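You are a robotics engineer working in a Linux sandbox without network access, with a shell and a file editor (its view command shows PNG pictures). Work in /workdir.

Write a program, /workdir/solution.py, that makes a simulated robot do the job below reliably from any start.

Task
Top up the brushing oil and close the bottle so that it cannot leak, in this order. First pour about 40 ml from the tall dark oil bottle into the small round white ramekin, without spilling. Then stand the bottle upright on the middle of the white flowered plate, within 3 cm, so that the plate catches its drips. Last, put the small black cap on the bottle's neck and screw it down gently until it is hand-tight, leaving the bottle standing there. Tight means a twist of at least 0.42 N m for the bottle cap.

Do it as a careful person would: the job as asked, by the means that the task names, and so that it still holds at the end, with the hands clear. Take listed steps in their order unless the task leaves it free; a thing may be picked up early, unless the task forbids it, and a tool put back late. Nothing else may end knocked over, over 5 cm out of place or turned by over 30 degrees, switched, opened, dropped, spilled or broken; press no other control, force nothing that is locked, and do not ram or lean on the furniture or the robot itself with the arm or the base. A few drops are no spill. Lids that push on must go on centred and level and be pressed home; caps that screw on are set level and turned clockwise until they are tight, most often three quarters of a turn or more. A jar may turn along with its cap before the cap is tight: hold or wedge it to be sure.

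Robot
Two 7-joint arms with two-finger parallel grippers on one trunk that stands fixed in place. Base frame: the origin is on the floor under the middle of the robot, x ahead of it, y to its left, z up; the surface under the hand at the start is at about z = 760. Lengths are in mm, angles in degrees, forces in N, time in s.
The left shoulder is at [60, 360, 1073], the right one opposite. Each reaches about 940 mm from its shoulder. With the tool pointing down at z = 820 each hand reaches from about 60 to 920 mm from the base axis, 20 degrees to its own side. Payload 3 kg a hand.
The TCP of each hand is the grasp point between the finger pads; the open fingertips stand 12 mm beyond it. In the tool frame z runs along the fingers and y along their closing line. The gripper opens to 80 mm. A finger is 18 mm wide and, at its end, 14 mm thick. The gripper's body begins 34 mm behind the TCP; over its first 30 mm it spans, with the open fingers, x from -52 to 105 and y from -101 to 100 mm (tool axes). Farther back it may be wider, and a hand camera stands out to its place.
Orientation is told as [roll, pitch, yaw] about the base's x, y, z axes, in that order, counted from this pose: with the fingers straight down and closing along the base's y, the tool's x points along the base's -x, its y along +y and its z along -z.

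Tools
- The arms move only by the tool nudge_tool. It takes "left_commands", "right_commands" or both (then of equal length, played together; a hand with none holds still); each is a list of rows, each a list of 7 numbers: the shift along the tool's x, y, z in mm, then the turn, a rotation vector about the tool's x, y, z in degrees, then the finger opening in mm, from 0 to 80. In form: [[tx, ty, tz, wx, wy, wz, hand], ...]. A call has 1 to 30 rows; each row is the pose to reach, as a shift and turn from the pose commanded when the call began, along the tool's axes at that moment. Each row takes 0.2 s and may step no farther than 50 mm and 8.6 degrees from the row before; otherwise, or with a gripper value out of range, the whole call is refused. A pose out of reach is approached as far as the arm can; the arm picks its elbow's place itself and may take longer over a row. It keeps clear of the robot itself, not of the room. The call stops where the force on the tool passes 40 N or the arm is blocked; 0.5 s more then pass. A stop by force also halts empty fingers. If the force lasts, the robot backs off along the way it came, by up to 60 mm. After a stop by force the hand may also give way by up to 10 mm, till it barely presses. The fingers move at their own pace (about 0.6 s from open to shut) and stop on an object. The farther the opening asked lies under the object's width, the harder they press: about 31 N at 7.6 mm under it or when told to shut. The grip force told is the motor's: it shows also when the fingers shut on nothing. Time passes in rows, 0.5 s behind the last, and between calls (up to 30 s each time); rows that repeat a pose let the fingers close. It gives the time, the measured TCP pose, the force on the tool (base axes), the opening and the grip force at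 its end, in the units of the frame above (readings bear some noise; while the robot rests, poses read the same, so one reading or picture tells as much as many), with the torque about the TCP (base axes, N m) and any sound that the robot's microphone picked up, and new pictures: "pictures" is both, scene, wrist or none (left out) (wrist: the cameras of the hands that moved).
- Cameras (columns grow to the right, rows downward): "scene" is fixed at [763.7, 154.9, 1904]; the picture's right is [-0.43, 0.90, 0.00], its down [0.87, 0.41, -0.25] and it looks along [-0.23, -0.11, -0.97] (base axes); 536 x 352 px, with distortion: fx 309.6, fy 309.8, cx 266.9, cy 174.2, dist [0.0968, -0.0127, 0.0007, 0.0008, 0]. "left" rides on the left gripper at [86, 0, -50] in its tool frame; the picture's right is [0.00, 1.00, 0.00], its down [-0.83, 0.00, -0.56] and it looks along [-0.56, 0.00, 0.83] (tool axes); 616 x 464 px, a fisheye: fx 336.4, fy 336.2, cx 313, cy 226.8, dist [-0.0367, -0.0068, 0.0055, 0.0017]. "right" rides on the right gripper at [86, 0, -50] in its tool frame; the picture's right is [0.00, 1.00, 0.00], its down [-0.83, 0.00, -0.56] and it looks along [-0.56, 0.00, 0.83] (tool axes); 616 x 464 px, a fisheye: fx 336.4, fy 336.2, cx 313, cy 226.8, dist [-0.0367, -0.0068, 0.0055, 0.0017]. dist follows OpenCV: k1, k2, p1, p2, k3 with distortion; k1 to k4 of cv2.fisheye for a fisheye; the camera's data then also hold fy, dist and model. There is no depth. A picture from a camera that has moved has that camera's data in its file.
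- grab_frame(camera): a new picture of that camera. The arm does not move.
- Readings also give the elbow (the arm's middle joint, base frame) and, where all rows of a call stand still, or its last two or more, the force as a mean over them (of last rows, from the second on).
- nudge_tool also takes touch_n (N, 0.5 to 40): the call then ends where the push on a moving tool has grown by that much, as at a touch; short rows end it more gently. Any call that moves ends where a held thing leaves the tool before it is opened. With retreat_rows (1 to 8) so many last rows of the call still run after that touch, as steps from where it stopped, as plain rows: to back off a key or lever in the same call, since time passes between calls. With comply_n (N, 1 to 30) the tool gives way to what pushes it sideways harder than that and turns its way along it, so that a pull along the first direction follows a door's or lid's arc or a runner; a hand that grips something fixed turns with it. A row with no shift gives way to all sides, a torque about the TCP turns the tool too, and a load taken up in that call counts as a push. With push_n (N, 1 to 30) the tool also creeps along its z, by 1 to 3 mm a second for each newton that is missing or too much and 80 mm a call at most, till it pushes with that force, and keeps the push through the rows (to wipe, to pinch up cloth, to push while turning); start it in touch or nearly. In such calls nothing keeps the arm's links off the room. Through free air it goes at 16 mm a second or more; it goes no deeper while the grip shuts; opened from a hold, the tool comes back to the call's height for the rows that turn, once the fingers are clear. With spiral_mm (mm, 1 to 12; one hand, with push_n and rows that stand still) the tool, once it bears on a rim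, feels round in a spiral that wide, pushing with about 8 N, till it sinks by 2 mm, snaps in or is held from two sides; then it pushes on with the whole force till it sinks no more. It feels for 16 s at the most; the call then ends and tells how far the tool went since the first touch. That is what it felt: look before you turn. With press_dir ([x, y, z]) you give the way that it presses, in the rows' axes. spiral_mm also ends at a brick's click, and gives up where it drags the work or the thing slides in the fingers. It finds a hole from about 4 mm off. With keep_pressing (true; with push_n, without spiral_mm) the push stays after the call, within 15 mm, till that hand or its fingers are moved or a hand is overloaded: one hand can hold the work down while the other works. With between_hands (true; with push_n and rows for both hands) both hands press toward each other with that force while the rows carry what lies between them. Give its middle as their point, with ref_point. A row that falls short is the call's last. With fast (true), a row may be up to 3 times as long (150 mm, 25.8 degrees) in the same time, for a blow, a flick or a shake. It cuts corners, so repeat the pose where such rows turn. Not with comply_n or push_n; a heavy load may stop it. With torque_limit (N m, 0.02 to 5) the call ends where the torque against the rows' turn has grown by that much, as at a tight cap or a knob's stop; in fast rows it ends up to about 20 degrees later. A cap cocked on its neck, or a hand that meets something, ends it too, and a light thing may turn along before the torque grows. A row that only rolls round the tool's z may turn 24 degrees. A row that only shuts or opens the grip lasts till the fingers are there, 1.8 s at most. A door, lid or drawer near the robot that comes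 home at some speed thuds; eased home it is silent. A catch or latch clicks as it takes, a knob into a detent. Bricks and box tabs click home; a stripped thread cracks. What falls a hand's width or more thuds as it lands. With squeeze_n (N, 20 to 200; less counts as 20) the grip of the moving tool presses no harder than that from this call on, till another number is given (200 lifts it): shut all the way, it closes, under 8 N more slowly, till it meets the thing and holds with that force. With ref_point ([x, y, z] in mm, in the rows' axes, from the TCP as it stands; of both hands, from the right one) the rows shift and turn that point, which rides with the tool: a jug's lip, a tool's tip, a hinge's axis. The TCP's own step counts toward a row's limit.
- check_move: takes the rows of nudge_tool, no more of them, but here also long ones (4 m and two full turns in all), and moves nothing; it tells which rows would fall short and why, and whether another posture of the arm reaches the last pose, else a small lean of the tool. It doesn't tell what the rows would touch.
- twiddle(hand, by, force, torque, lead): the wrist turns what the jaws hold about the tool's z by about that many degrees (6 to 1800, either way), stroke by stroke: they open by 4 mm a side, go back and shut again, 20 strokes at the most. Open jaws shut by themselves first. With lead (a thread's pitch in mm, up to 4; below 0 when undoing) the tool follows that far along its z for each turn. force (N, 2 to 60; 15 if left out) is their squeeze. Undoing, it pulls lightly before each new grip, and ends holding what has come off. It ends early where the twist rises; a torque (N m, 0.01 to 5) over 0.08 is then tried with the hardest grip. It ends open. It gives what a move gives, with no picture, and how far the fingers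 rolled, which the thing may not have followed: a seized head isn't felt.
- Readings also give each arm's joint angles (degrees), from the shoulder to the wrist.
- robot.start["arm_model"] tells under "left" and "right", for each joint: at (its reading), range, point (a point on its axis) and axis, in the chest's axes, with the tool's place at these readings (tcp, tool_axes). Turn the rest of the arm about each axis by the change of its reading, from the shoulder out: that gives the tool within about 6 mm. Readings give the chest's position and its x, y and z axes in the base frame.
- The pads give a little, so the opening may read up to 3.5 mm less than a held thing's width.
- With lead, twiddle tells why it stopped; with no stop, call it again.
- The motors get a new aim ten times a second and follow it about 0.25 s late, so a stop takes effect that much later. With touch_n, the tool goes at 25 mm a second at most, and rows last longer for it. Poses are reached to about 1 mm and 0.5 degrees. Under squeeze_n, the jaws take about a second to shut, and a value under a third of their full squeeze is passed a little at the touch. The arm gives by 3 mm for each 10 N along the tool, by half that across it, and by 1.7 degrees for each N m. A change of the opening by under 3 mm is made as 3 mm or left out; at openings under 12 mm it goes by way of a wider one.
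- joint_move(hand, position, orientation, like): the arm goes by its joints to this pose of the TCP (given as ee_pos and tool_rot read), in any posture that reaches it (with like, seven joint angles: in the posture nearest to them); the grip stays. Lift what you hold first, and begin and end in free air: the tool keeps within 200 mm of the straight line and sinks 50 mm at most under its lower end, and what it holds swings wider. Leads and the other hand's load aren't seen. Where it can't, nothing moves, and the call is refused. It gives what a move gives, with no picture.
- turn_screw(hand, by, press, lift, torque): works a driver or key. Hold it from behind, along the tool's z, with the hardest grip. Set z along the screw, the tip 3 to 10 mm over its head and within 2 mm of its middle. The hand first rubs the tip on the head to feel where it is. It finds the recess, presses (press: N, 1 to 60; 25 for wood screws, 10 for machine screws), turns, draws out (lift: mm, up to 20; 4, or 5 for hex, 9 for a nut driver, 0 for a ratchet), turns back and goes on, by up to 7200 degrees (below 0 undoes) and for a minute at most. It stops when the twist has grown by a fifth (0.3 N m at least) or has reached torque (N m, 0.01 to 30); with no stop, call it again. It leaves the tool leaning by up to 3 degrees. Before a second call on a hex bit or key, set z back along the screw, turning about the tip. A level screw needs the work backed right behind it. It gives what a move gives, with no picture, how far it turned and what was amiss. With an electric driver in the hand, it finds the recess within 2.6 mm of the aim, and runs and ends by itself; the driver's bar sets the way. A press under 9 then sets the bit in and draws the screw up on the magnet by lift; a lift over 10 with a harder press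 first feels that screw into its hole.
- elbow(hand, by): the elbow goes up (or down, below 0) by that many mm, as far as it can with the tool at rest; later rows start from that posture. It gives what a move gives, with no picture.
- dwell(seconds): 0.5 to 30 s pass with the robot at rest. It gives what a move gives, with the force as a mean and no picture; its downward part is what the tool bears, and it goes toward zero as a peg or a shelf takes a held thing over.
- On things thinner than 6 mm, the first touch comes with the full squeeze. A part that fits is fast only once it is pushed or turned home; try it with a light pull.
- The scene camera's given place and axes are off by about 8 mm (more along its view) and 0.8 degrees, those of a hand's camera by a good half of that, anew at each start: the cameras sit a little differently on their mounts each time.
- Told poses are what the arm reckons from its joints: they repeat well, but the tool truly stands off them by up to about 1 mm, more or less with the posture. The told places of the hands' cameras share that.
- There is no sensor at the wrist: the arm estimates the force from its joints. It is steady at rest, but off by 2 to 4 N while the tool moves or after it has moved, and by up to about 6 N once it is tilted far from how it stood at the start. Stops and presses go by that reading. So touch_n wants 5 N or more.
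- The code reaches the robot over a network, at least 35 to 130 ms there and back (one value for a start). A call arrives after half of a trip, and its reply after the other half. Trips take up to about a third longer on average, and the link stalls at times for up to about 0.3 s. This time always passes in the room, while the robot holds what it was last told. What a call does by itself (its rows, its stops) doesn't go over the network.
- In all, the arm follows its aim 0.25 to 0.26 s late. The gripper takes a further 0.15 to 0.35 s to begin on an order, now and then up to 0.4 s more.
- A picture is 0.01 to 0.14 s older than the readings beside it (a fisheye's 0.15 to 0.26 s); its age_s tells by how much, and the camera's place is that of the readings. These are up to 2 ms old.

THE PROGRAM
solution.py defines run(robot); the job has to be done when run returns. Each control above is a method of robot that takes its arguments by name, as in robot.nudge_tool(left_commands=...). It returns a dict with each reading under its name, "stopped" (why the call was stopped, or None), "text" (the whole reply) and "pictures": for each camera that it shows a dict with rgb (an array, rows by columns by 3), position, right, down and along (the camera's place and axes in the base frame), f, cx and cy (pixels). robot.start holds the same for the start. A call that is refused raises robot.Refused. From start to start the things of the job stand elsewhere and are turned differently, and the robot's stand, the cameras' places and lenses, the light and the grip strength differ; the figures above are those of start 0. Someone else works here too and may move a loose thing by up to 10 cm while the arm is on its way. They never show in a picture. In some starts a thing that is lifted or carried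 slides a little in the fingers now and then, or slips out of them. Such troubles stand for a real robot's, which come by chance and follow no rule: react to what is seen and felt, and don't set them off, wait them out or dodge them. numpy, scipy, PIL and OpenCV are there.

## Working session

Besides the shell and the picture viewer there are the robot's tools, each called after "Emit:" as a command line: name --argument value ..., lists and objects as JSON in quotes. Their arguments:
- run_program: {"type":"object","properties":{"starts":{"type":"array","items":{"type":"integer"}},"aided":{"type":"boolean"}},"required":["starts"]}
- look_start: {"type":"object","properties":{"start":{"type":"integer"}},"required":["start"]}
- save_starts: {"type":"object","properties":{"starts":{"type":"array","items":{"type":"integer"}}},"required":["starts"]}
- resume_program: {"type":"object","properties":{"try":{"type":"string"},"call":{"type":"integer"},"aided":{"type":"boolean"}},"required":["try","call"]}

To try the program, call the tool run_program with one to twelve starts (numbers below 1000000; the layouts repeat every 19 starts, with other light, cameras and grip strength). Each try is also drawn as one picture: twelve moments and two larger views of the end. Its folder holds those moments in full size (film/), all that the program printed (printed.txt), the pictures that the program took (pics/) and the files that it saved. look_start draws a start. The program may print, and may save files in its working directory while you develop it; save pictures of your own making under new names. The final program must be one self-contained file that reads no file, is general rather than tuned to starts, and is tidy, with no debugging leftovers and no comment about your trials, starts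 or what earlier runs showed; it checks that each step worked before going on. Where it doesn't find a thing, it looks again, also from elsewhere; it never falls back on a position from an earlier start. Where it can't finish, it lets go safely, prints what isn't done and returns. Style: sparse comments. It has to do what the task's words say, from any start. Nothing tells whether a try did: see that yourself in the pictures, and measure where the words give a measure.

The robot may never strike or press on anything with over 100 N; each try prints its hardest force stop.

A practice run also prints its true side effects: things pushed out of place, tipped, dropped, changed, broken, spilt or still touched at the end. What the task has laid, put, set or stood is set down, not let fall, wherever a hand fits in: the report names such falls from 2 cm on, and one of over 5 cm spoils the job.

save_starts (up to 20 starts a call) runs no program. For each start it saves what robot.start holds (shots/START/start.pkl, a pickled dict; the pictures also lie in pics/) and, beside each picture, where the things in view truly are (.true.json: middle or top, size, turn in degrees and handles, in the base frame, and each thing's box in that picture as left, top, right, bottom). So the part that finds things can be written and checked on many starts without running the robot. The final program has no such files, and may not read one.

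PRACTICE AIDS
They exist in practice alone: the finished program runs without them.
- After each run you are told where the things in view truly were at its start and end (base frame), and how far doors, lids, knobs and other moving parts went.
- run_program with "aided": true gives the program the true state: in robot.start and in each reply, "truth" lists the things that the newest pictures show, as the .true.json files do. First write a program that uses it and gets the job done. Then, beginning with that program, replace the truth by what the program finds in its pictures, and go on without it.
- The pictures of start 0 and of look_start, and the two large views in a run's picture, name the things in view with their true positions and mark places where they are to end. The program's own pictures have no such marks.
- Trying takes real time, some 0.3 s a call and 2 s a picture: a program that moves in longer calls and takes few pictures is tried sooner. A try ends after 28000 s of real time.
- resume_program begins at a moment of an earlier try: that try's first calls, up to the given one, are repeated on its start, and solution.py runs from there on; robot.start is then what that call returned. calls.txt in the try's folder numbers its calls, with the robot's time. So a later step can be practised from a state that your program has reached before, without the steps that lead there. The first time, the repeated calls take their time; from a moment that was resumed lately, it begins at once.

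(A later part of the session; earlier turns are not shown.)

Emit:
run_program --starts '[13,4]' --aided true

```text
start 13: the program ran to its end; ended at 238 s after 135 calls; force stops 0; side effects: none; picture: runs/017_start13/film.png
truly, at the start (base frame, mm): olive oil bottle middle [757.0, -46.0, 913.0], turned 48.0 degrees; oil dish middle [322.0, -341.0, 783.0], turned 40.0 degrees; plate top [409.0, -137.0, 765.0], turned -84.0 degrees; basil sprig middle [462.0, -222.0, 786.0], turned -92.0 degrees; mozzarella piece middle [632.0, -344.0, 794.0], turned -80.0 degrees
truly, at the end (base frame, mm): olive oil bottle middle [761.0, -46.0, 913.0], turned 48.0 degrees; oil dish middle [322.0, -341.0, 783.0], turned 40.0 degrees; plate top [409.0, -137.0, 765.0], turned -84.0 degrees; basil sprig middle [462.0, -222.0, 786.0], turned -92.0 degrees; mozzarella piece middle [632.0, -344.0, 794.0], turned -80.0 degrees
Setback: the left arm found no free way
Setback: the left arm found no free way
Setback: the left arm found no free way
Setback: the left arm found no free way
Not done: pour the oil; stand the bottle on the plate; screw on the cap (the left arm found no free way).
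real 309

start 4: the program ran to its end; ended at 371 s after 284 calls; force stops 0; side effects: none; picture: runs/017_start4/film.png
truly, at the start (base frame, mm): olive oil bottle middle [735.0, -17.0, 913.0], turned -110.0 degrees; oil dish middle [311.0, -171.0, 783.0], turned 83.0 degrees; plate top [516.0, -37.0, 765.0], turned -100.0 degrees; mozzarella piece middle [582.0, -295.0, 794.0], turned -80.0 degrees; mozzarella piece middle [584.0, -319.0, 795.0], turned -87.0 degrees; mozzarella piece middle [621.0, -313.0, 801.0], turned -56.0 degrees; mozzarella piece middle [613.0, -342.0, 805.0], turned -89.0 degrees; pepper mill middle [770.0, 190.0, 850.0], turned -90.0 degrees; mozzarella piece middle [599.0, -265.0, 790.0], turned -100.0 degrees; mozzarella piece middle [603.0, -292.0, 791.0], turned -92.0 degrees; square bowl middle [634.0, -285.0, 804.0], turned -90.0 degrees; basil sprig middle [545.0, -135.0, 785.0], turned -107.0 degrees; mozzarella piece middle [597.0, -335.0, 784.0], turned -98.0 degrees
truly, at the end (base frame, mm): olive oil bottle middle [520.0, -34.0, 918.0], turned -137.0 degrees; oil dish middle [311.0, -171.0, 783.0], turned 83.0 degrees; plate top [516.0, -37.0, 765.0], turned -100.0 degrees; mozzarella piece middle [582.0, -295.0, 794.0], turned -80.0 degrees; mozzarella piece middle [584.0, -319.0, 795.0], turned -87.0 degrees; mozzarella piece middle [621.0, -313.0, 801.0], turned -56.0 degrees; mozzarella piece middle [613.0, -342.0, 805.0], turned -89.0 degrees; pepper mill middle [770.0, 190.0, 850.0], turned -90.0 degrees; mozzarella piece middle [599.0, -265.0, 790.0], turned -100.0 degrees; mozzarella piece middle [603.0, -292.0, 791.0], turned -92.0 degrees; square bowl middle [634.0, -285.0,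 804.0], turned -90.0 degrees; basil sprig middle [545.0, -136.0, 785.0], turned -106.0 degrees; mozzarella piece middle [597.0, -335.0, 784.0], turned -98.0 degrees
Poured 39 ml.
Setback: the left arm found no free way
The bottle stands 3 mm from the plate's middle.
Setback: the left arm was stopped: it fell short
Setback: the left arm was stopped: it fell short
Setback: the left arm was stopped: it fell short
Not done: screw on the cap (the left arm was stopped: it fell short).
real 707
```

```bash
cd /workdir && git status --short | head && wc -l src/*.py && cat src/a_head.py src/b_view.py
```

```text
  107 src/a_head.py
  179 src/b_view.py
  184 src/c_find.py
  124 src/d_arm.py
  204 src/e_rig.py
  116 src/f_routes.py
  530 src/g_job.py
 1444 total
"""Pour 40 ml of oil into the ramekin, stand the bottle on the plate and screw its cap on.

One hand carries and holds the bottle. The other watches it, reads the oil level and works the cap.
Lengths are in mm and angles in degrees, in the base frame unless a name says otherwise.
"""
import itertools
import warnings
from collections import namedtuple
from contextlib import suppress

import cv2
import numpy as np
from scipy import ndimage
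from scipy.optimize import least_squares
from scipy.spatial.distance import cdist
from scipy.spatial.transform import Rotation

HANDS = ("left", "right")
OTHER = {"left": "right", "right": "left"}
UP = np.array([0.0, 0.0, 1.0])
NO_BALLS = np.zeros((0, 4))
TABLE = 760.0
AREA = ((100.0, 1100.0), (-750.0, 550.0))


class Unfinished(Exception):
    pass


class Halted(Unfinished):
    pass


# ---------------------------------------------------------------- geometry

def turn(axis, degrees):
    return Rotation.from_euler(axis, degrees, degrees=True).as_matrix()


def from_rotvec(degrees):
    return Rotation.from_rotvec(np.asarray(degrees, float), degrees=True).as_matrix()


def to_rotvec(R):
    return Rotation.from_matrix(R).as_rotvec(degrees=True)


def norm(v):
    return np.linalg.norm(v, axis=-1)


def unit(v):
    return v / np.maximum(norm(v), 1e-9)[..., None]


def bearing(v):
    return float(np.degrees(np.arctan2(v[1], v[0])))


def toward(degrees):
    return turn("z", degrees)[:, 0]


def wrap(degrees, period=360.0):
    return (degrees + period / 2) % period - period / 2


def at_height(p, z):
    return np.array([p[0], p[1], z], float)


def downward(yaw=0.0, pitch=0.0):
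    return turn("z", yaw) @ turn("y", pitch) @ np.diag([-1.0, 1.0, -1.0])


def sideways(heading):
    """Fingers level and pointing along the heading, camera on top."""
    return turn("z", heading) @ np.array([[0.0, 0.0, 1.0], [0.0, -1.0, 0.0], [1.0, 0.0, 0.0]])


def tool_pose(readings, hand):
    R = Rotation.from_euler("xyz", readings[f"{hand}_tool_rot"], degrees=True).as_matrix() @ downward()
    return np.array(readings[f"{hand}_ee_pos"], float), R


def ring(centre, radius, angles):
    a = np.radians(angles)
    return np.asarray(centre, float) + radius * np.stack([np.cos(a), np.sin(a), 0 * a], -1)


def grid(step, z, area=AREA):
    x, y = np.meshgrid(np.arange(*area[0], step), np.arange(*area[1], step), indexing="ij")
    return np.stack([x, y, np.full_like(x, z)], -1)


def around(p, reach):
    return (p[0] - reach, p[0] + reach), (p[1] - reach, p[1] + reach)


def blocked(eye, points, balls):
    """Which points are hidden from the eye by balls (x, y, z, radius)."""
    rays, centres = unit(points - eye), balls[:, :3] - eye
    along = rays @ centres.T
    before = (along > 0) & (along < norm(points - eye)[:, None])
    return (before & (norm(centres) ** 2 - along ** 2 < balls[:, 3] ** 2)).any(1)


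# ---------------------------------------------------------------- cameras

class View:
    """A picture with its camera; mount is that camera's shared correction (turn, shift)."""

    def __init__(self, name, picture, mount, readings, blockers=NO_BALLS):
        self.name, self.mount, self.blockers = name, mount, blockers
        self.tool = tool_pose(readings, name) if name in HANDS else None
        self.opening = readings.get(f"{name}_gripper_width")
        self.rgb = np.asarray(picture["rgb"]).astype(np.float32)
        self.told_place = np.array(picture["position"], float)
        self.told_axes = Rotation.from_matrix(
            np.array([picture[k] for k in ("right", "down", "along")], float).T).as_matrix()
        self.focal = np.array([picture["f"], picture.get("fy", picture["f"])], float)
        self.middle = np.array([picture["cx"], picture["cy"]], float)
        self.fisheye = picture.get("model") == "fisheye"
        self.dist = np.zeros(5)
        self.dist[:len(picture.get("dist", []))] = picture.get("dist", [])
        self.clear = self._clear_mask(self.opening)
        self.shades = {}

    def frame(self):
        return self.told_place + self.told_axes @ self.mount[3:], self.told_axes @ from_rotvec(self.mount[:3])

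    @property
    def place(self):
        return self.frame()[0]

    def _pixels(self, local):
        x, y, z = np.moveaxis(local, -1, 0)
        k = self.dist
        if self.fisheye:
            r = np.maximum(np.hypot(x, y), 1e-9)
            t = np.arctan2(r, z)
            t2 = t * t
            scale = t * (1 + t2 * (k[0] + t2 * (k[1] + t2 * (k[2] + t2 * k[3])))) / r
            u, v = x * scale, y * scale
        else:
            z = np.maximum(z, 0.6 * np.hypot(x, y) + 1e-9)
            x, y = x / z, y / z
            r2 = x * x + y * y
            scale = 1 + r2 * (k[0] + r2 * (k[1] + r2 * k[4]))
            u = x * scale + 2 * k[2] * x * y + k[3] * (r2 + 2 * x * x)
            v = y * scale + k[2] * (r2 + 2 * y * y) + 2 * k[3] * x * y
        return np.stack([u, v], -1) * self.focal + self.middle

    def project(self, points):
        place, axes = self.frame()
        return self._pixels((np.asarray(points, float) - place) @ axes)

    def local_rays(self, pixels):
        flat = ((np.asarray(pixels, float) - self.middle) / self.focal).reshape(-1, 1, 2)
        if self.fisheye:
            xy = cv2.fisheye.undistortPoints(flat, np.eye(3), self.dist[:4])
        else:
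            xy = cv2.undistortPoints(flat, np.eye(3), self.dist)
        return unit(np.c_[xy[:, 0], np.ones(len(xy))])

    def _clear_mask(self, opening):
        """Pixels that show the room, not the lens's dark corners or the camera's own hand."""
        rows, cols = self.rgb.shape[:2]
        mask = np.zeros((rows, cols), np.uint8)
        mask[3:-3, 3:-3] = 1
        if self.name in HANDS:
            v, u = np.mgrid[:rows, :cols]
            mask[np.hypot(u - self.middle[0], v - self.middle[1]) > self.focal[0]] = 0
            blocks = [((-12, 12), (side * (opening / 2 - 7), side * (opening / 2 + 19)), (-12, 17)) for side in (-1, 1)]
            blocks += [((-13, 15), (side * (opening / 2 - 3), side * (opening / 2 + 31)), (-40, -8)) for side in (-1, 1)]
            blocks += [((-20, 20), (y, y + 20), (-60, -29)) for y in range(-110, 110, 20)]
            for block in blocks:
                corners = (np.array(list(itertools.product(*block))) - LENS) @ LENS_AXES
                cv2.fillConvexPoly(mask, cv2.convexHull(self._pixels(corners).astype(np.int32)), 0)
        return mask.astype(np.float32)

    def sample(self, image, pixels):
        """Values of an image at pixels of any shape, and whether each lies in clear view."""
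        shape = pixels.shape[:-1]
        count = int(np.prod(shape))
        where = np.zeros((count // 1024 + 1, 1024, 2), np.float32)
        where.reshape(-1, 2)[:count] = np.clip(pixels.reshape(-1, 2), -50, 5000)
        values, clear = (cv2.remap(i, where, None, cv2.INTER_LINEAR) for i in (image, self.clear))
        values = values.reshape(-1, *image.shape[2:])[:count].reshape(*shape, *image.shape[2:])
        return values, clear.ravel()[:count].reshape(shape) > 0.99

    def look_up(self, image, points):
        return self.sample(image, self.project(points))

    def shaded(self, shade, blur):
        if (shade, blur) not in self.shades:
            self.shades[shade, blur] = cv2.GaussianBlur(shade(self), (0, 0), blur)
        return self.shades[shade, blur]

    def shows(self, local):
        return self.sample(self.clear, self._pixels(local))[1]


LENS = np.array([86.0, 0.0, -50.0])
LENS_AXES = np.array([[0.0, 1.0, 0.0], [-0.827, 0.0, -0.562], [-0.562, 0.0, 0.827]]).T
LENS_TILT = 34.2
PAD_CORNER = (8.8, 9.4, -5.6)


def peak(values):
    """Index of the largest value, refined between its neighbours."""
    i = int(np.clip(np.argmax(values), 1, len(values) - 2))
    a, b, c = values[i - 1:i + 2]
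    return i + float(np.clip(0.5 * (a - c) / min(a - 2 * b + c, -1e-9), -1, 1))


def pad_corners(view):
    """Rays to the outer rear corners of the black pads and their known places, in camera axes."""
    p, R = view.tool
    light = np.log(view.rgb.mean(2) + 8)
    step, rays, places = 0.25, [], []
    offsets = np.arange(-24, 24, step)
    dz, dy = np.meshgrid(offsets, offsets, indexing="ij")

    def mean_over(image, ys, zs):
        box = ((dy > ys[0]) & (dy < ys[1]) & (dz > zs[0]) & (dz < zs[1])).astype(np.float32)
        return cv2.filter2D(image, -1, box / box.sum())

    for side in (-1, 1):
        def place(y, z):
            local = np.broadcast_arrays(PAD_CORNER[0], side * (view.opening / 2 + PAD_CORNER[1] + y), PAD_CORNER[2] + z)
            return p + np.stack(local, -1) @ R.T

        flat = view.look_up(light, place(dy, dz))[0]
        pad = mean_over(flat, (-6, -0.5), (1, 12))
        rough = np.sqrt(np.maximum(mean_over(flat * flat, (-6, -0.5), (1, 12)) - pad * pad, 0))
        beside, behind = mean_over(flat, (0.5, 3.5), (1, 12)) - pad, mean_over(flat, (-3, 2), (-3, -0.5)) - pad
        score = np.minimum(beside, behind) + 0.3 * (beside + behind) - 2 * rough - 9 * (np.hypot(dy, dz) > 17)
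        i, j = np.unravel_index(np.argmax(score), score.shape)
        if score[i, j] < 0.15:
            return None
        y, z, fine = offsets[j], offsets[i], np.arange(-2.5, 2.5, 0.1)
        for _ in range(2):
            across = view.look_up(view.rgb, place(y + fine[:, None], z + np.arange(2, 10)))[0].mean((1, 2))
            y += fine[0] + 0.1 * peak(ndimage.gaussian_filter1d(across, 3, order=1))
            along = view.look_up(view.rgb, place(y + np.arange(-3.5, -0.9, 0.5), z + fine[:, None]))[0].mean((1, 2))
            z += fine[0] + 0.1 * peak(-ndimage.gaussian_filter1d(along, 3, order=1))
        rays.append(view.local_rays(view.project(place(y, z)))[0])
        places.append((place(0, 0) - view.told_place) @ view.told_axes)
    return np.array(rays), np.array(places)


def agreed_corners(views):
    """The pad corners on which most pictures of one hand agree."""
    found = np.array([c for c in map(pad_corners, views) if c is not None])
    if len(found) < 2:
        return None
    rays = []
    for seen in found[:, 0].transpose(1, 0, 2):
        agree = norm(seen[:, None] - seen) < 0.006
        best = agree[np.argmax(agree.sum(1))]
        if best.sum() < 2:
            return None
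        rays.append(seen[best].mean(0))
    return np.array(rays), found[:, 1].mean(0)


def fit_mounts(mounts, corners, fits=()):
    """Corrects the hand cameras, so that they agree with the pads and with each other on things seen."""
    spread = np.tile([0.35] * 3 + [3.0] * 3, 2)

    def residuals(x):
        out = [x[:12] / spread]
        for hand, mount in zip(HANDS, x[:12].reshape(2, 6)):
            mounts[hand][:] = mount
            if corners[hand]:
                rays, places = corners[hand]
                out.append((unit(places - mount[3:]) @ from_rotvec(mount[:3]) - rays).ravel() / 0.0007)
        for fit, shift in zip(fits, x[12:].reshape(-1, 2)):
            miss = fit.misses(fit.p + at_height(shift, 0), fit.R)
            out.append(0.6 * np.sign(miss) * np.sqrt(np.log1p((miss / 1.5) ** 2)))
        return np.concatenate(out)

    residuals(least_squares(residuals, np.r_[mounts["left"], mounts["right"], np.zeros(2 * len(fits))]).x)

bash: git: command not found
```

```bash
cd /workdir && cat src/c_find.py
```

```text
# ---------------------------------------------------------------- finding things

def darkness(view):
    """High for black things, also where they shine; low for wood and for other colours."""
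    red, green, blue = view.rgb.transpose(2, 0, 1)
    return -np.log(np.max([red - 0.5 * blue, blue - 0.6 * red, green - 0.6 * blue], axis=0) + 15)


def paleness(view):
    return np.log(view.rgb[..., 2] + 60)


class Solid:
    """A stack of rounded squares, each given as (height, half width, corner radius)."""

    def __init__(self, sections, shade):
        sections = np.array(sections, float)
        rows = [[sections[0, 0], 1, 1]]
        for a, b in zip(sections, sections[1:]):
            rows.extend(np.linspace(a, b, int(np.ceil(norm(b - a) / 5)), endpoint=False))
        z, half, corner = np.array(rows + [sections[-1], [sections[-1, 0], 1, 1]]).T[..., None]
        flat = np.linspace(-1, 1, 10)[1:-1] if (half > corner).any() else []
        quarter = [((1, 0, 0), (1, y, 0)) for y in flat] + [(toward(a), (1, 1, 0)) for a in np.arange(3, 90, 6)]
        u, side = np.concatenate([np.array(quarter) @ turn("z", a).T for a in range(0, 360, 90)]).transpose(1, 0, 2)
        self.mesh = (half - corner)[..., None] * side + corner[..., None] * u + z[..., None] * UP
        rise = unit(np.diff(self.mesh, axis=0))
        rise = np.concatenate([rise[:1], rise[1:] + rise[:-1], rise[-1:]])
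        self.normals = unit(np.cross(np.cross(UP, u), rise))
        self.shade = shade

    def outline(self, view, p, R):
        """Points of the outer outline in the solid's axes, with their pixels and outward ways."""
        facing = (self.normals * unit((view.place - p) @ R - self.mesh)).sum(-1, keepdims=True)
        table = np.concatenate([self.mesh, self.normals, facing], -1)
        found = []
        for a, b in ((table, np.roll(table, 1, 1)), (table[1:], table[:-1])):
            cross = a[..., 6] * b[..., 6] < 0
            a, b = a[cross], b[cross]
            mix = a + (b - a) * (a[:, 6:] / (a[:, 6:] - b[:, 6:]))
            for middle, edge in ((a, b), (b, a)):
                on_end = norm(middle[:, :2]) < 2
                mix[on_end, :3] = edge[on_end, :3]
            found.append(mix)
        found = np.concatenate(found)
        pixels = view.project(found[:, :3] @ R.T + p)
        outward = unit(view.project((found[:, :3] + 0.2 * found[:, 3:6]) @ R.T + p) - pixels)
        filled = np.zeros(view.clear.shape, np.float32)
        rings = np.clip(view.project(self.mesh @ R.T + p), -3000, 3000).round().astype(np.int32)
        for i in range(len(rings) - 1):
            cv2.fillConvexPoly(filled, cv2.convexHull(rings[i:i + 2].reshape(-1, 2)), 1)
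        inside, clear = view.sample(filled, pixels + 2.5 * outward)
        keep = np.flatnonzero(clear & (inside < 0.5) & ~blocked(view.place, found[:, :3] @ R.T + p, view.blockers))
        keep = keep[np.unique(np.round(pixels[keep] / 1.5), axis=0, return_index=True)[1]]
        return found[keep, :3], pixels[keep], outward[keep]


BOTTLE = Solid([(0, 25, 9), (1.5, 28, 12), (5, 29, 12), (210, 29, 12), (220, 28.4, 13), (230, 26.2, 16), (238, 22.5, 18),
                (245, 17.8, 17), (251, 15, 15), (259, 13.8, 13.8), (286, 13.3, 13.3), (288, 15.1, 15.1),
                (291.5, 15.1, 15.1), (293, 13.4, 13.4), (304.5, 13.4, 13.4), (305.7, 12.3, 12.3)], darkness)
CAP = Solid([(0, 16.3, 16.3), (0.3, 16.6, 16.6), (17, 16.6, 16.6), (18, 15.8, 15.8)], darkness)
MILL = Solid([(0, 27.5, 27.5), (20, 27.5, 27.5), (70, 24, 24), (125, 25, 25), (155, 26, 26), (168, 17, 17)], darkness)
RIM = Solid([(42.5, 43.5, 43.5), (43.6, 44.8, 44.8), (44.9, 44.8, 44.8), (46, 43.5, 43.5)], paleness)
PLATE = Solid([(15, 93.5, 93.5), (16, 95, 95), (17, 95, 95), (18, 93.5, 93.5)], paleness)
BOTTLE_HEIGHT, CAP_HEIGHT, RIM_HEIGHT, PLATE_FLOOR = 306.0, 18.0, 46.0, 5.0


class Fit:
    """Moves a solid, through place(x), until its outline lies on the edges in the views."""

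    def __init__(self, solid, views, place, x, spread, reaches=(9, 5, 3, 3)):
        shades = [view.shaded(solid.shade, 0.7) for view in views]
        first = self.x = np.array(x, float)
        for reach in reaches:
            self.edges = [(v, *self._edges(solid, v, shade, *place(self.x), reach)) for v, shade in zip(views, shades)]
            self.strong = np.concatenate([edges[4] for edges in self.edges])
            if self.strong.sum() < 10:
                self.support, self.count = 0.0, 0
                break
            self.x = least_squares(lambda x: np.r_[self.misses(*place(x)), (x - first) / spread], self.x,
                                   loss="cauchy", f_scale=reach / 4, x_scale=spread, max_nfev=8).x
            self.count = int((abs(self.misses(*place(self.x))) < 0.6 * reach).sum())
            self.support = self.count / len(self.strong)
        self.p, self.R = place(self.x)

    def misses(self, p, R):
        return np.concatenate([((view.project(points @ R.T + p) - target) * outward).sum(1)
                               for view, points, target, outward, _ in self.edges])[self.strong]

    @staticmethod
    def _edges(solid, view, shade, p, R, reach):
        points, pixels, outward = solid.outline(view, p, R)
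        zoom = np.maximum(260 / norm(points @ R.T + p - view.place), 1)[:, None]
        steps = np.arange(-reach - 1, reach + 1.1, 0.25)
        values, clear = view.sample(shade, pixels[:, None] + steps[:, None] * (zoom * outward)[:, None])
        fall = (values[:, :-8] - values[:, 8:]) * clear[:, :-8] * clear[:, 8:]
        steps = steps[4:-4]
        best = np.argmax(fall * (1 - 0.3 * (steps / reach) ** 4), axis=1)
        strong = fall[np.arange(len(best)), best] > 0.09
        return points, pixels + steps[best, None] * zoom * outward, outward / zoom, strong


def standing(z):
    return lambda x: (at_height(x, z), turn("z", x[2] if len(x) > 2 else 0))


def best_spots(score, points, count, apart):
    score, spots = score.copy(), []
    for _ in range(count):
        i = np.unravel_index(np.argmax(score), score.shape)
        spots.append((points[i], float(score[i])))
        score[norm(points - points[i]) < apart] = -9
    return spots


def disc_spots(views, shade, height, inner, outer, area, count=3):
    """Where a round patch stands out from all that surrounds it."""
    step = 2.5
    points = grid(step, TABLE + height, [(low - outer, high + outer) for low, high in area])
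    ways = ring((0, 0, 0), -1 / step, np.arange(0, 360, 22.5))[:, :2]
    total, weight = np.zeros((2, len(ways), *points.shape[:2]), np.float32)
    for view in views:
        values, clear = view.look_up(view.shaded(shade, 0.7), points)
        for k, way in enumerate(ways):
            a, b = (tuple(np.round(way * r).astype(int)) for r in (inner, outer))
            seen = np.roll(clear, a, (0, 1)) & np.roll(clear, b, (0, 1))
            total[k] += seen * np.clip(np.roll(values, a, (0, 1)) - np.roll(values, b, (0, 1)), -0.5, 0.6)
            weight[k] += seen
    contrast = np.sort(total / (weight + 0.25 * len(views)), axis=0)
    inside = (slice(int(outer / step), -int(outer / step)),) * 2
    return best_spots((contrast.mean(0) + contrast[2])[inside] / 2, points[inside], count, outer)


def find_round(solid, views, spots, least):
    fits = [(Fit(solid, views, standing(TABLE), p[:2], [30, 30]), score) for p, score in spots if score > 0.12]
    fits = [(fit.support * score, fit) for fit, score in fits if fit.support > least and fit.count >= 25]
    return max(fits, key=lambda f: f[0])[1] if fits else None


def find_plate(views, area=AREA):
    return find_round(PLATE, views, disc_spots(views, paleness, 17, 89, 102, area), 0.5)


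def find_ramekin(views, area=AREA):
    return find_round(RIM, views, disc_spots(views, paleness, 45, 41.5, 51, area), 0.55)


def find_cap(views, area=AREA):
    return find_round(CAP, views, disc_spots(views, darkness, 9, 11, 27, area, 5), 0.7)


def column_spots(views, rungs, area, count):
    """Where something dark stands upright; rungs are (height, distance that lies beside it)."""
    points = grid(8.0, TABLE, area)
    total, weight = np.zeros((2, *points.shape[:2]), np.float32)
    for view in views:
        shade = view.shaded(darkness, 1.5)
        across = unit(np.cross(UP, points - view.place))
        for height, beside in rungs:
            values, clear = view.look_up(shade, np.stack([points + height * UP + k * beside * across for k in (0, -1, 1)]))
            seen = clear.all(0)
            total += seen * np.clip(values[0] - values[1:].max(0), -0.3, 0.7)
            weight += seen
    return best_spots(total / (weight + 0.3 * len(rungs) * len(views)), points, count, 50)


def fit_bottle(views, p, yaws=(0, 22, 45, 67)):
    fits = [Fit(BOTTLE, views, standing(p[2]), [p[0], p[1], yaw], [30, 30, 60], (12, 6, 3, 2)) for yaw in yaws]
    return max(fits, key=lambda fit: fit.support)


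def find_bottle(views, area=AREA):
    rungs = [(h, 48) for h in (25, 80, 135, 200)] + [(h, 25) for h in (268, 280, 292)]
    for p, score in column_spots(views, rungs, area, 2):
        fit = fit_bottle(views, p)
        if score > 0.2 and fit.support > 0.5 and fit.count > 60:
            return fit
    return None


def find_mill(views, bottle):
    spots = column_spots(views, [(h, 42) for h in (40, 80, 120, 150)], AREA, 5)
    return find_round(MILL, views, [(p, 1.0) for p, _ in spots if norm((p - bottle)[:2]) > 55], 0.55)
```

```bash
cd /workdir && cat src/d_arm.py
```

```text
# ---------------------------------------------------------------- arms and free space

HAND_BALLS = np.array([(0, 0, z, 47) for z in (-245, -200, -155, -115)]
                      + [(0, y, -66, 35) for y in (-72, -36, 0, 36, 72)]
                      + [(-28, 0, -68, 28), (55, 0, -80, 22), (98, 0, -67, 34)], float)
FINGER_BALLS = np.array([(0, side * y, z, 15) for side in (-1, 1) for y, z in ((46, 0), (56, -24))], float)


class Arm:
    """Kinematics for many postures at once. Like the robot, solve() takes the least joint motion."""

    def __init__(self, start, hand):
        model = start["arm_model"][hand]
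        chest, axes = np.array(start["chest position"]), np.array(start["chest axes"])
        self.at = np.array(model["at"])
        self.low, self.high = np.array(model["range"]).T
        self.points = np.array(model["point"]) @ axes + chest
        self.axes = unit(np.array(model["axis"]) @ axes)
        self.tcp = np.array(model["tcp"]) @ axes + chest
        self.R = Rotation.from_matrix((np.array(model["tool_axes"]) @ axes).T).as_matrix()
        self.skew = np.cross(np.eye(3), self.axes[:, None])
        self.shoulder = self.points[0]

    def forward(self, q):
        angles = np.radians(np.atleast_2d(q) - self.at)[..., None, None]
        R, t = np.tile(np.eye(3), (len(angles), 1, 1)), 0.0
        points, axes = np.empty((2, len(angles), 7, 3))
        for i, K in enumerate(self.skew):
            points[:, i], axes[:, i] = R @ self.points[i] + t, R @ self.axes[i]
            R = R @ (np.eye(3) + np.sin(angles[:, i]) * K + (1 - np.cos(angles[:, i])) * (K @ K))
            t = points[:, i] - R @ self.points[i]
        return R @ self.tcp + t, R @ self.R, points, axes

    def solve(self, q, p, R, steps=3):
        q = np.atleast_2d(q).astype(float)
        for step in range(steps + 1):
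            now_p, now_R, points, axes = self.forward(q)
            error = np.c_[p - now_p, 300 * Rotation.from_matrix(R @ now_R.transpose(0, 2, 1)).as_rotvec()]
            if step == steps:
                return q, norm(error)
            J = np.concatenate([np.cross(axes, now_p[:, None] - points), 300 * axes], 2)
            move = (J @ np.linalg.solve(J.transpose(0, 2, 1) @ J + 100 * np.eye(6), error[..., None]))[..., 0]
            move *= 0.4 / np.maximum(abs(move).max(1, keepdims=True), 0.4)
            q = np.clip(q + np.degrees(move), self.low, self.high)

    def postures(self, p, R, now, tries):
        """Distinct ways to reach the poses with the shoulder forward, and which pose each one reaches."""
        low, high = self.low.copy(), self.high.copy()
        low[:3], high[:3] = (-90, -30, -80), (90, 80, 80)
        seeds = np.random.default_rng(0).uniform(low, high, (len(p), tries, 7))
        seeds[:, :2] = now, self.at
        which = np.repeat(np.arange(len(p)), tries)
        q, error = self.solve(seeds.reshape(-1, 7), p[which], R[which], 35)
        good = (error < 1) & (abs(q[:, 0]) < 125) & (abs(q[:, 2]) < 125)
        q, which = q[good], which[good]
        distinct = np.unique(np.c_[which, np.round(q / 12)], axis=0, return_index=True)[1]
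        return q[distinct], which[distinct]

    def margin(self, q):
        """Degrees left before a joint's end, a straight elbow or a wrist folded onto the forearm."""
        return np.min([np.minimum(q - self.low, self.high - q).min(1), q[:, 3] - 30, 160 - q[:, 5]], axis=0)

    def balls(self, q, carried=FINGER_BALLS):
        """Balls (x, y, z, radius) that cover the arm, the hand and what it carries."""
        p, R, points, axes = self.forward(q)
        elbow, wrist = points[:, 3], points[:, 4]
        fore = axes[:, 4] * np.sign((axes[:, 4] * (wrist - elbow)).sum(1, keepdims=True))
        links = [(points[:, 2] + k * (points[:, 1] - points[:, 2]), 68) for k in (0.2, 0.5)]
        links += [(elbow + k * axes[:, 3], 62) for k in (-50, 50)]
        links += [(wrist - back * fore + aside * axes[:, 5], radius) for back, aside, radius in
                  ((330, 0, 62), (260, 0, 62), (200, 20, 62), (140, 75, 45), (80, 85, 45), (0, 72, 62), (0, 0, 52))]
        on_tool = np.r_[HAND_BALLS, carried]
        centres = np.concatenate([np.stack([c for c, _ in links], 1), p[:, None] + on_tool[:, :3] @ R.transpose(0, 2, 1)], 1)
        radii = np.r_[[r for _, r in links], on_tool[:, 3]]
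        return np.dstack([centres, np.broadcast_to(radii, centres.shape[:2])])


def gap_between(balls, others):
    gaps = (cdist(balls[..., :3].reshape(-1, 3), others[:, :3]) - others[:, 3]).min(1, initial=999.0)
    return (gaps.reshape(balls.shape[:2]) - balls[..., 3]).min(1)


class Clutter:
    """What stands on the table: posts (radius, height) for the things found, and for all else
    a height map carved out of what the views show as bare wood."""

    POSTS = {"bottle": [(36, 238), (16, 311)], "ramekin": [(45, 46)], "plate": [(95, 18)], "cap": [(17, 18)],
             "mill": [(28, 160), (17, 170), (7, 180)]}
    SPACING = np.array([10.0, 10.0, 5.0])
    DISH_HEIGHT, UNSEEN_HEIGHT = 90.0, 350.0

    def __init__(self, views, places):
        self.places = places
        cells = grid(self.SPACING[0], TABLE)
        self.corner, self.levels = cells[0, 0], np.arange(10, self.DISH_HEIGHT + 1, 10)
        self.voxels = cells[:, :, None] + self.levels[:, None] * UP
        self.bare = np.zeros(self.voxels.shape[:3], bool)
        for name, p in places.items():
            self.bare[norm(cells[..., :2] - p[:2]) < self.POSTS[name][0][0] + 14] = True
        self.carve(views)

    def carve(self, views):
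        for view in views:
            red, green, blue = cv2.blur(view.rgb, (3, 3)).transpose(2, 0, 1)
            wood = (green < 0.72 * red) & (blue < 0.62 * red) & (red > 45)
            values, clear = view.look_up(cv2.erode(wood.astype(np.float32), np.ones((5, 5))), self.voxels)
            self.bare |= clear & (values > 0.6)
        self.heights = (~self.bare * self.levels).max(2)
        self.heights[:, 0] = self.UNSEEN_HEIGHT
        free = np.arange(0, 500, self.SPACING[2]) > self.heights[..., None]
        self.distance = ndimage.distance_transform_edt(free, sampling=self.SPACING)

    def gap(self, balls, skip=()):
        index = np.moveaxis((balls[..., :3] - self.corner) / self.SPACING, -1, 0)
        distance = ndimage.map_coordinates(self.distance, index, order=1, mode="nearest")
        for name, p in self.places.items():
            if name not in skip:
                aside = norm(balls[..., :2] - p[:2])
                for radius, height in self.POSTS[name]:
                    above = balls[..., 2] - TABLE - height
                    distance = np.minimum(distance, np.hypot(np.maximum(aside - radius, 0), np.maximum(above, 0)))
        return (distance - balls[..., 3]).min(-1)
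```

```bash
cd /workdir && cat src/e_rig.py src/f_routes.py
```

```text
# ---------------------------------------------------------------- planning and moving

class Hold:
    """How a tool sits on a thing. A thing's state is its place and its (azimuth, tilt, spin)."""

    def __init__(self, offset, R, shape=NO_BALLS, fingers=FINGER_BALLS):
        self.offset, self.R, self.shape, self.fingers = np.array(offset, float), R, shape, fingers
        self.balls = np.r_[fingers, np.c_[(shape[:, :3] - offset) @ R, shape[:, 3]]]

    def tool(self, states):
        states = np.asarray(states, float)
        R = Rotation.from_euler("ZYZ", states[..., 3:], degrees=True).as_matrix()
        return states[..., :3] + R @ self.offset, R @ self.R

    def thing(self, p, R):
        return p - R @ self.R.T @ self.offset, R @ self.R.T

    def state(self, p, R):
        place, axes = self.thing(p, R)
        if axes[2, 2] > 0.996:
            return np.r_[place, bearing(axes[:, 0]), 0, 0]
        return np.r_[place, Rotation.from_matrix(axes).as_euler("ZYZ", degrees=True)]

    def refitted(self, p, R, place, axes):
        """The same hold, with the tool at (p, R) and the thing at (place, axes)."""
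        return Hold((p - place) @ axes, axes.T @ R, self.shape, self.fingers)


# A leg's routes(state) lists (waypoint states, price), each with the same number of waypoints.
Leg = namedtuple("Leg", "routes hold skip others", defaults=((), NO_BALLS))
Plan = namedtuple("Plan", "cost joints state routes paths")
HOPELESS = 1000.0


class Rig:
    def __init__(self, robot):
        self.robot, self.now, self.clutter = robot, robot.start, None
        self.arms = {hand: Arm(robot.start, hand) for hand in HANDS}
        self.aims = {hand: self.pose(hand) for hand in HANDS}
        self.openings = dict.fromkeys(HANDS, 80.0)
        self.random = np.random.default_rng(0)
        self.mounts = {hand: np.zeros(6) for hand in HANDS}
        self.first_views = {hand: self.look(hand) for hand in HANDS}
        columns = [(*arm.shoulder[:2], arm.shoulder[2] + z, 92) for arm in self.arms.values() for z in (-300, -200, -100, 0)]
        self.body = np.array(columns + [(-90, 0, z, 70) for z in range(800, 1600, 100)])

    def pose(self, hand):
        return tool_pose(self.now, hand)

    def joints(self, hand):
        return np.array(self.now[f"{hand}_joint angles"], float)

    def width(self, hand):
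        return self.now[f"{hand}_gripper_width"]

    def balls(self, hand, carried=FINGER_BALLS):
        return self.arms[hand].balls(self.joints(hand), carried)[0]

    def look(self, hand):
        picture = self.robot.grab_frame(camera=hand)["pictures"][hand]
        return View(hand, picture, self.mounts[hand], self.now, self.balls(OTHER[hand]))

    def strain(self, hand, q, carried=FINGER_BALLS, others=NO_BALLS, skip=()):
        """Near 0 for a posture with room all round, 1 where it touches something or a joint's end."""
        balls = self.arms[hand].balls(q, carried)
        gaps = [self.clutter.gap(balls, skip), gap_between(balls[:, 5:], self.body),
                gap_between(balls, others), 2 * self.arms[hand].margin(q) - 2]
        return np.exp(-np.maximum(gaps, -80) / 12).sum(0)

    def follow(self, hand, q, routes, leg):
        """Predicts the joints along many routes at once, and rates each route."""
        steps = np.diff(routes, axis=1)
        counts = np.maximum(norm(steps[..., :3]) / 50, norm(steps[..., 3:]) / 15).max(0).astype(int) + 1
        path, worst, total = [q], np.zeros(len(q)), np.zeros(len(q))
        for i, count in enumerate(counts):
            for share in np.arange(1, count + 1) / count:
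                live, q = np.flatnonzero(worst < 1.6), q.copy()
                if len(live):
                    q[live], error = self.arms[hand].solve(q[live], *leg.hold.tool(routes[live, i] + share * steps[live, i]))
                    strain = self.strain(hand, q[live], leg.hold.balls, leg.others, leg.skip) + (error / 4) ** 2
                    worst[live] = np.maximum(worst[live], strain)
                    total[live] += strain / counts.sum() + 2e-5 * norm(q[live] - path[-1][live]) ** 2
                path.append(q)
        return np.where(worst < 1.6, worst + total, HOPELESS), np.stack(path, 1)

    def plan(self, hand, starts, legs, keep=8):
        """The best chain of routes from any of the starts (price, joints, state), or None."""
        plans = [Plan(price, q, state, (), ()) for price, q, state in starts]
        for leg in legs:
            options = [(plan, np.array(route), price) for plan in plans for route, price in leg.routes(plan.state)]
            if not options:
                return None
            costs, paths = self.follow(hand, np.array([o[0].joints for o in options]), np.array([o[1] for o in options]), leg)
            plans = [Plan(plan.cost + price + cost, path[-1], route[-1], (*plan.routes, route), (*plan.paths, path))
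                     for (plan, route, price), cost, path in zip(options, costs, paths) if cost < HOPELESS]
            plans = sorted(plans, key=lambda plan: plan.cost)[:keep]
        return plans[0] if plans else None

    def starts(self, hand, states, hold, tries):
        q, which = self.arms[hand].postures(*hold.tool(states), self.joints(hand), tries)
        return list(zip(0.0005 * norm(q - self.joints(hand)), q, np.array(states)[which]))

    def way_to(self, hand, goal, others):
        """Joint waypoints through free air, or None."""
        arm, now = self.arms[hand], self.joints(hand)
        rng = self.random
        vias = (now + goal) / 2 + rng.uniform(0, 1, (300, 1)) * (arm.at - (now + goal) / 2)
        vias = np.clip(vias + rng.normal(0, 1, (300, 7)) * rng.uniform(0, 35, (300, 1)), arm.low, arm.high)
        vias[0] = (now + goal) / 2
        strains = [self.strain(hand, end + share * (vias - end), others=others) ** 0.4
                   for end in (now, goal) for share in np.linspace(0.08, 1, 12)]
        costs = np.max(strains, 0) + 2 * np.mean(strains, 0) + 0.002 * (norm(vias - now) + norm(vias - goal))
        best = np.argmin(costs)
        ends = self.strain(hand, np.array([now, goal]), others=others).max() ** 0.4
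        return [vias[best], goal] if np.max(strains, 0)[best] < max(0.65, ends) else None

    def travel(self, hand, way):
        """Goes by the joints, in pieces short enough to keep to the planned way."""
        for goal in way:
            first = self.joints(hand)
            count = int(np.ceil(abs(goal - first).max() / 35))
            for q in np.linspace(first, goal, count + 1)[1:]:
                p, R = (x[0] for x in self.arms[hand].forward(q)[:2])
                with warnings.catch_warnings():
                    warnings.simplefilter("ignore")
                    angles = Rotation.from_matrix(R @ downward().T).as_euler("xyz", degrees=True)
                stopped = self.call("joint_move", hand, position=p.tolist(), orientation=angles.tolist(), like=q.tolist())
                if stopped:
                    raise Halted(f"the {hand} arm was stopped: {stopped}")

    def reach(self, hand, goals, others):
        """Goes to the first of the postures to which a free way is found."""
        for goal in np.repeat(goals, 3, axis=0):
            if way := self.way_to(hand, goal, others):
                return self.travel(hand, way)
        raise Unfinished(f"the {hand} arm found no free way")

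    def call(self, control, hand, **arguments):
        self.order(control, hand=hand, **arguments)
        self.aims[hand] = self.pose(hand)
        return self.now["stopped"]

    def order(self, control, **arguments):
        try:
            self.now = getattr(self.robot, control)(**arguments)
        except self.robot.Refused as refusal:
            raise Halted(f"a move was refused: {refusal}") from None

    def glide(self, hand, poses, step=30.0, swing=6.0, rest=2, opening=None, **options):
        """Goes in straight lines through the poses. With options, it tells why it stopped early."""
        if opening is not None:
            self.openings[hand] = float(opening)
        (p0, R0), queue, length = self.aims[hand], [], 0.0
        for p, R in poses:
            rotvec = to_rotvec(R0.T @ R)
            count = int(max(norm(p - p0) / step, norm(rotvec) / swing)) + 1
            queue += [(p0 + k * (p - p0), R0 @ from_rotvec(k * rotvec)) for k in np.arange(1, count + 1) / count]
            p0, R0, length = p, R, length + norm(p - p0)
        queue += queue[-1:] * rest
        for first in range(0, len(queue), 30):
            p0, R0 = self.aims[hand]
            part = queue[first:first + 30]
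            rows = [np.r_[(p - p0) @ R0, to_rotvec(R0.T @ R), self.openings[hand]].tolist() for p, R in part]
            self.order("nudge_tool", **{f"{hand}_commands": rows}, **options)
            self.aims[hand] = part[-1]
            short = norm(self.pose(hand)[0] - part[-1][0]) > 12 and "push_n" not in options
            if stopped := self.now["stopped"] or short and "it fell short":
                break
        if stopped or length > 100 or "push_n" in options:
            self.aims[hand] = self.pose(hand)
        if stopped and not options:
            raise Halted(f"the {hand} arm was stopped: {stopped}")
        return stopped

    def shift(self, hand, by, **options):
        p, R = self.aims[hand]
        return self.glide(hand, [(p + by, R)], **options)

    def grip(self, hand, opening):
        self.shift(hand, 0.0, opening=opening, rest=3)

    def carry(self, hand, hold, route, **options):
        states = [route[0]]
        for a, b in zip(route, route[1:]):
            states.extend(np.linspace(a, b, int(norm((b - a)[3:]) / 11) + 2)[1:])
        return self.glide(hand, zip(*hold.tool(states)), **options)

    def watch(self, hand, points, sights, standing_in_way, coming=NO_BALLS, blockers=NO_BALLS):
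        """Brings a hand's camera to see the points along one of the sights (azimuth, zenith, distance, price)."""
        poses, prices = [], []
        for (azimuth, zenith, distance, price), roll in itertools.product(sights, range(0, 360, 45)):
            sight = turn("z", azimuth) @ turn("y", 180 - zenith)
            eye, camera = points.mean(0) - distance * sight[:, 2], sight @ turn("z", roll) @ turn("x", -10)
            R = camera @ Rotation.from_matrix(LENS_AXES).as_matrix().T
            if R[2, 2] < -0.3:
                seen = self.first_views[hand].shows((points - eye) @ camera) & ~blocked(eye, points, blockers)
                poses.append((eye - R @ LENS, R))
                prices.append(price + 3 * (1 - seen.mean()))
        q, which = self.arms[hand].postures(*map(np.array, zip(*poses)), self.joints(hand), 4)
        strain = self.strain(hand, q, others=np.r_[standing_in_way, coming]) ** 0.4 if len(q) else np.zeros(0)
        costs = np.array(prices)[which] + 2 * strain + 0.001 * norm(q - self.joints(hand))
        self.reach(hand, [q[i] for i in np.argsort(costs) if strain[i] < 0.7][:8], standing_in_way)


# ---------------------------------------------------------------- holds and routes

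# The bottle's state is that of its middle, the cap's that of its foot.
MIDDLE = BOTTLE_HEIGHT / 2
BOTTLE_BALLS = np.array([(0, 0, z - MIDDLE, 36 if z < 230 else 17) for z in (25, 70, 115, 160, 205, 258, 292)])
KNUCKLE_BALLS = np.array([(0, y, -26, 12) for y in (-44, 44)], float)
BOTTLE_LIFT, CAP_LIFT, OVER_NECK, SEAT_DEPTH = 125.0, 200.0, 50.0, 10.0
POUR_TILTS, SAFE_TILT = np.array([66.0, 74.0, 82.0, 90.0, 98.0]), 48.0
FIRST_TURN = 100.0


def at_bottle(height, lean=6.0, shape=NO_BALLS):
    return Hold((-4, 0, height - MIDDLE), turn("y", lean) @ sideways(0), shape)


def at_cap(lean):
    return Hold((0, 0, 15 + abs(lean) / 12), downward(0, lean), fingers=KNUCKLE_BALLS)


# A low grip is near the balance point. The steadying one is as high as leaves room for the cap.
CARRY_HOLDS = [(at_bottle(134), 0.0), (at_bottle(147), 0.7)]
STEADY = at_bottle(188, 0)


def upright(p, heading):
    return np.r_[p, heading, 0, 0]


def raised(state, by, back=0.0):
    return state + np.r_[by * UP - back * toward(state[3]), 0, 0, 0]


def turned(state, by):
    return state + np.array([0, 0, 0, by, 0, 0])


def single(*moves):
    """One route only: moves (up, back) from where it begins."""
    return lambda state: [([state] + [raised(state, *move) for move in moves], 0.0)]


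def approach(state):
    """From above the bottle's top, down beside it, and in."""
    return [raised(state, up, back) for up, back in ((240, 130), (80, 130), (15, 80), (0, 45), (0, 0))]


def pour_states(clutter, azimuth, spin):
    """The mouth stays just short of the ramekin's middle, as low as the bottle's body allows."""
    axes = Rotation.from_euler("ZY", [(azimuth, tilt) for tilt in POUR_TILTS], degrees=True).apply(UP)
    mouths = clutter.places["ramekin"] - 9 * toward(azimuth) + (RIM_HEIGHT + np.arange(40, 260, 4.0))[:, None] * UP
    middles = mouths[:, None] - MIDDLE * axes
    balls = middles[:, :, None] + BOTTLE_BALLS[:, 2:3] * axes[:, None]
    radii = np.broadcast_to(BOTTLE_BALLS[:, 3:], (*balls.shape[:-1], 1))
    lowest = np.argmax(clutter.gap(np.concatenate([balls, radii], -1), ["bottle"]) > 18, axis=0)
    return np.array([np.r_[middles[k, i], azimuth, POUR_TILTS[i], spin] for i, k in enumerate(lowest)])


def above_ramekin(pour):
    return np.r_[at_height(pour[0], max(pour[0, 2], TABLE + BOTTLE_LIFT + 130)), pour[0, 3], SAFE_TILT, pour[0, 5]]


def crossings(state, goal):
    """Ways over the dishes to a goal, as (halfway state, whole turns added to the goal, price)."""
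    for turns in range(-720, 721, 360):
        if abs((goal - state)[[3, 5]].sum() + turns) < 215:
            for tilt, up in ((SAFE_TILT / 2, 10), (SAFE_TILT - 5, 10), (SAFE_TILT / 2, 150)):
                halfway = raised((state + turned(goal, turns)) / 2, up)
                halfway[4] = tilt
                yield halfway, turns, up / 1000


def to_ramekin(clutter):
    pours = [pour_states(clutter, azimuth, spin) for azimuth in range(-180, 180, 20) for spin in (-40, 0, 40)]

    def routes(state):
        for pour in pours:
            high = (pour[-2, 2] - TABLE - RIM_HEIGHT - 40) / 40
            for halfway, turns, price in crossings(state, above_ramekin(pour)):
                yield [state, halfway, *turned([above_ramekin(pour), *pour], turns)], price + high + abs(pour[0, 5]) / 400
    return routes


def tilt_back(clutter):
    def routes(state):
        pour = pour_states(clutter, state[3], state[5])
        yield [*pour[::-1], above_ramekin(pour)], 0.0
    return routes


def bottle_over(foot):
    def routes(state):
        for heading in range(-180, 180, 15):
            goal = upright(foot + (MIDDLE + BOTTLE_LIFT) * UP, heading)
            for halfway, turns, price in crossings(state, goal):
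                yield [state, halfway, turned(goal, turns)], price
    return routes


def cap_onto(spot):
    def routes(state):
        height = TABLE + PLATE_FLOOR + BOTTLE_HEIGHT + OVER_NECK
        for change in range(-180, 181, 15):
            goal = upright(spot, state[3] + change)
            yield [state, raised(state, height - state[2]), raised(goal, height - goal[2]), goal], 0.0
    return routes


def first_turn(state):
    for back in range(-120, 241, 20):
        yield [state, turned(state, back), turned(state, back - FIRST_TURN)], abs(back) / 2000


def sights(zeniths, distances, price=lambda azimuth: 0.0):
    return [(a, z, d, price(a)) for a, z, d in itertools.product(range(0, 360, 20), zeniths, distances)]
```

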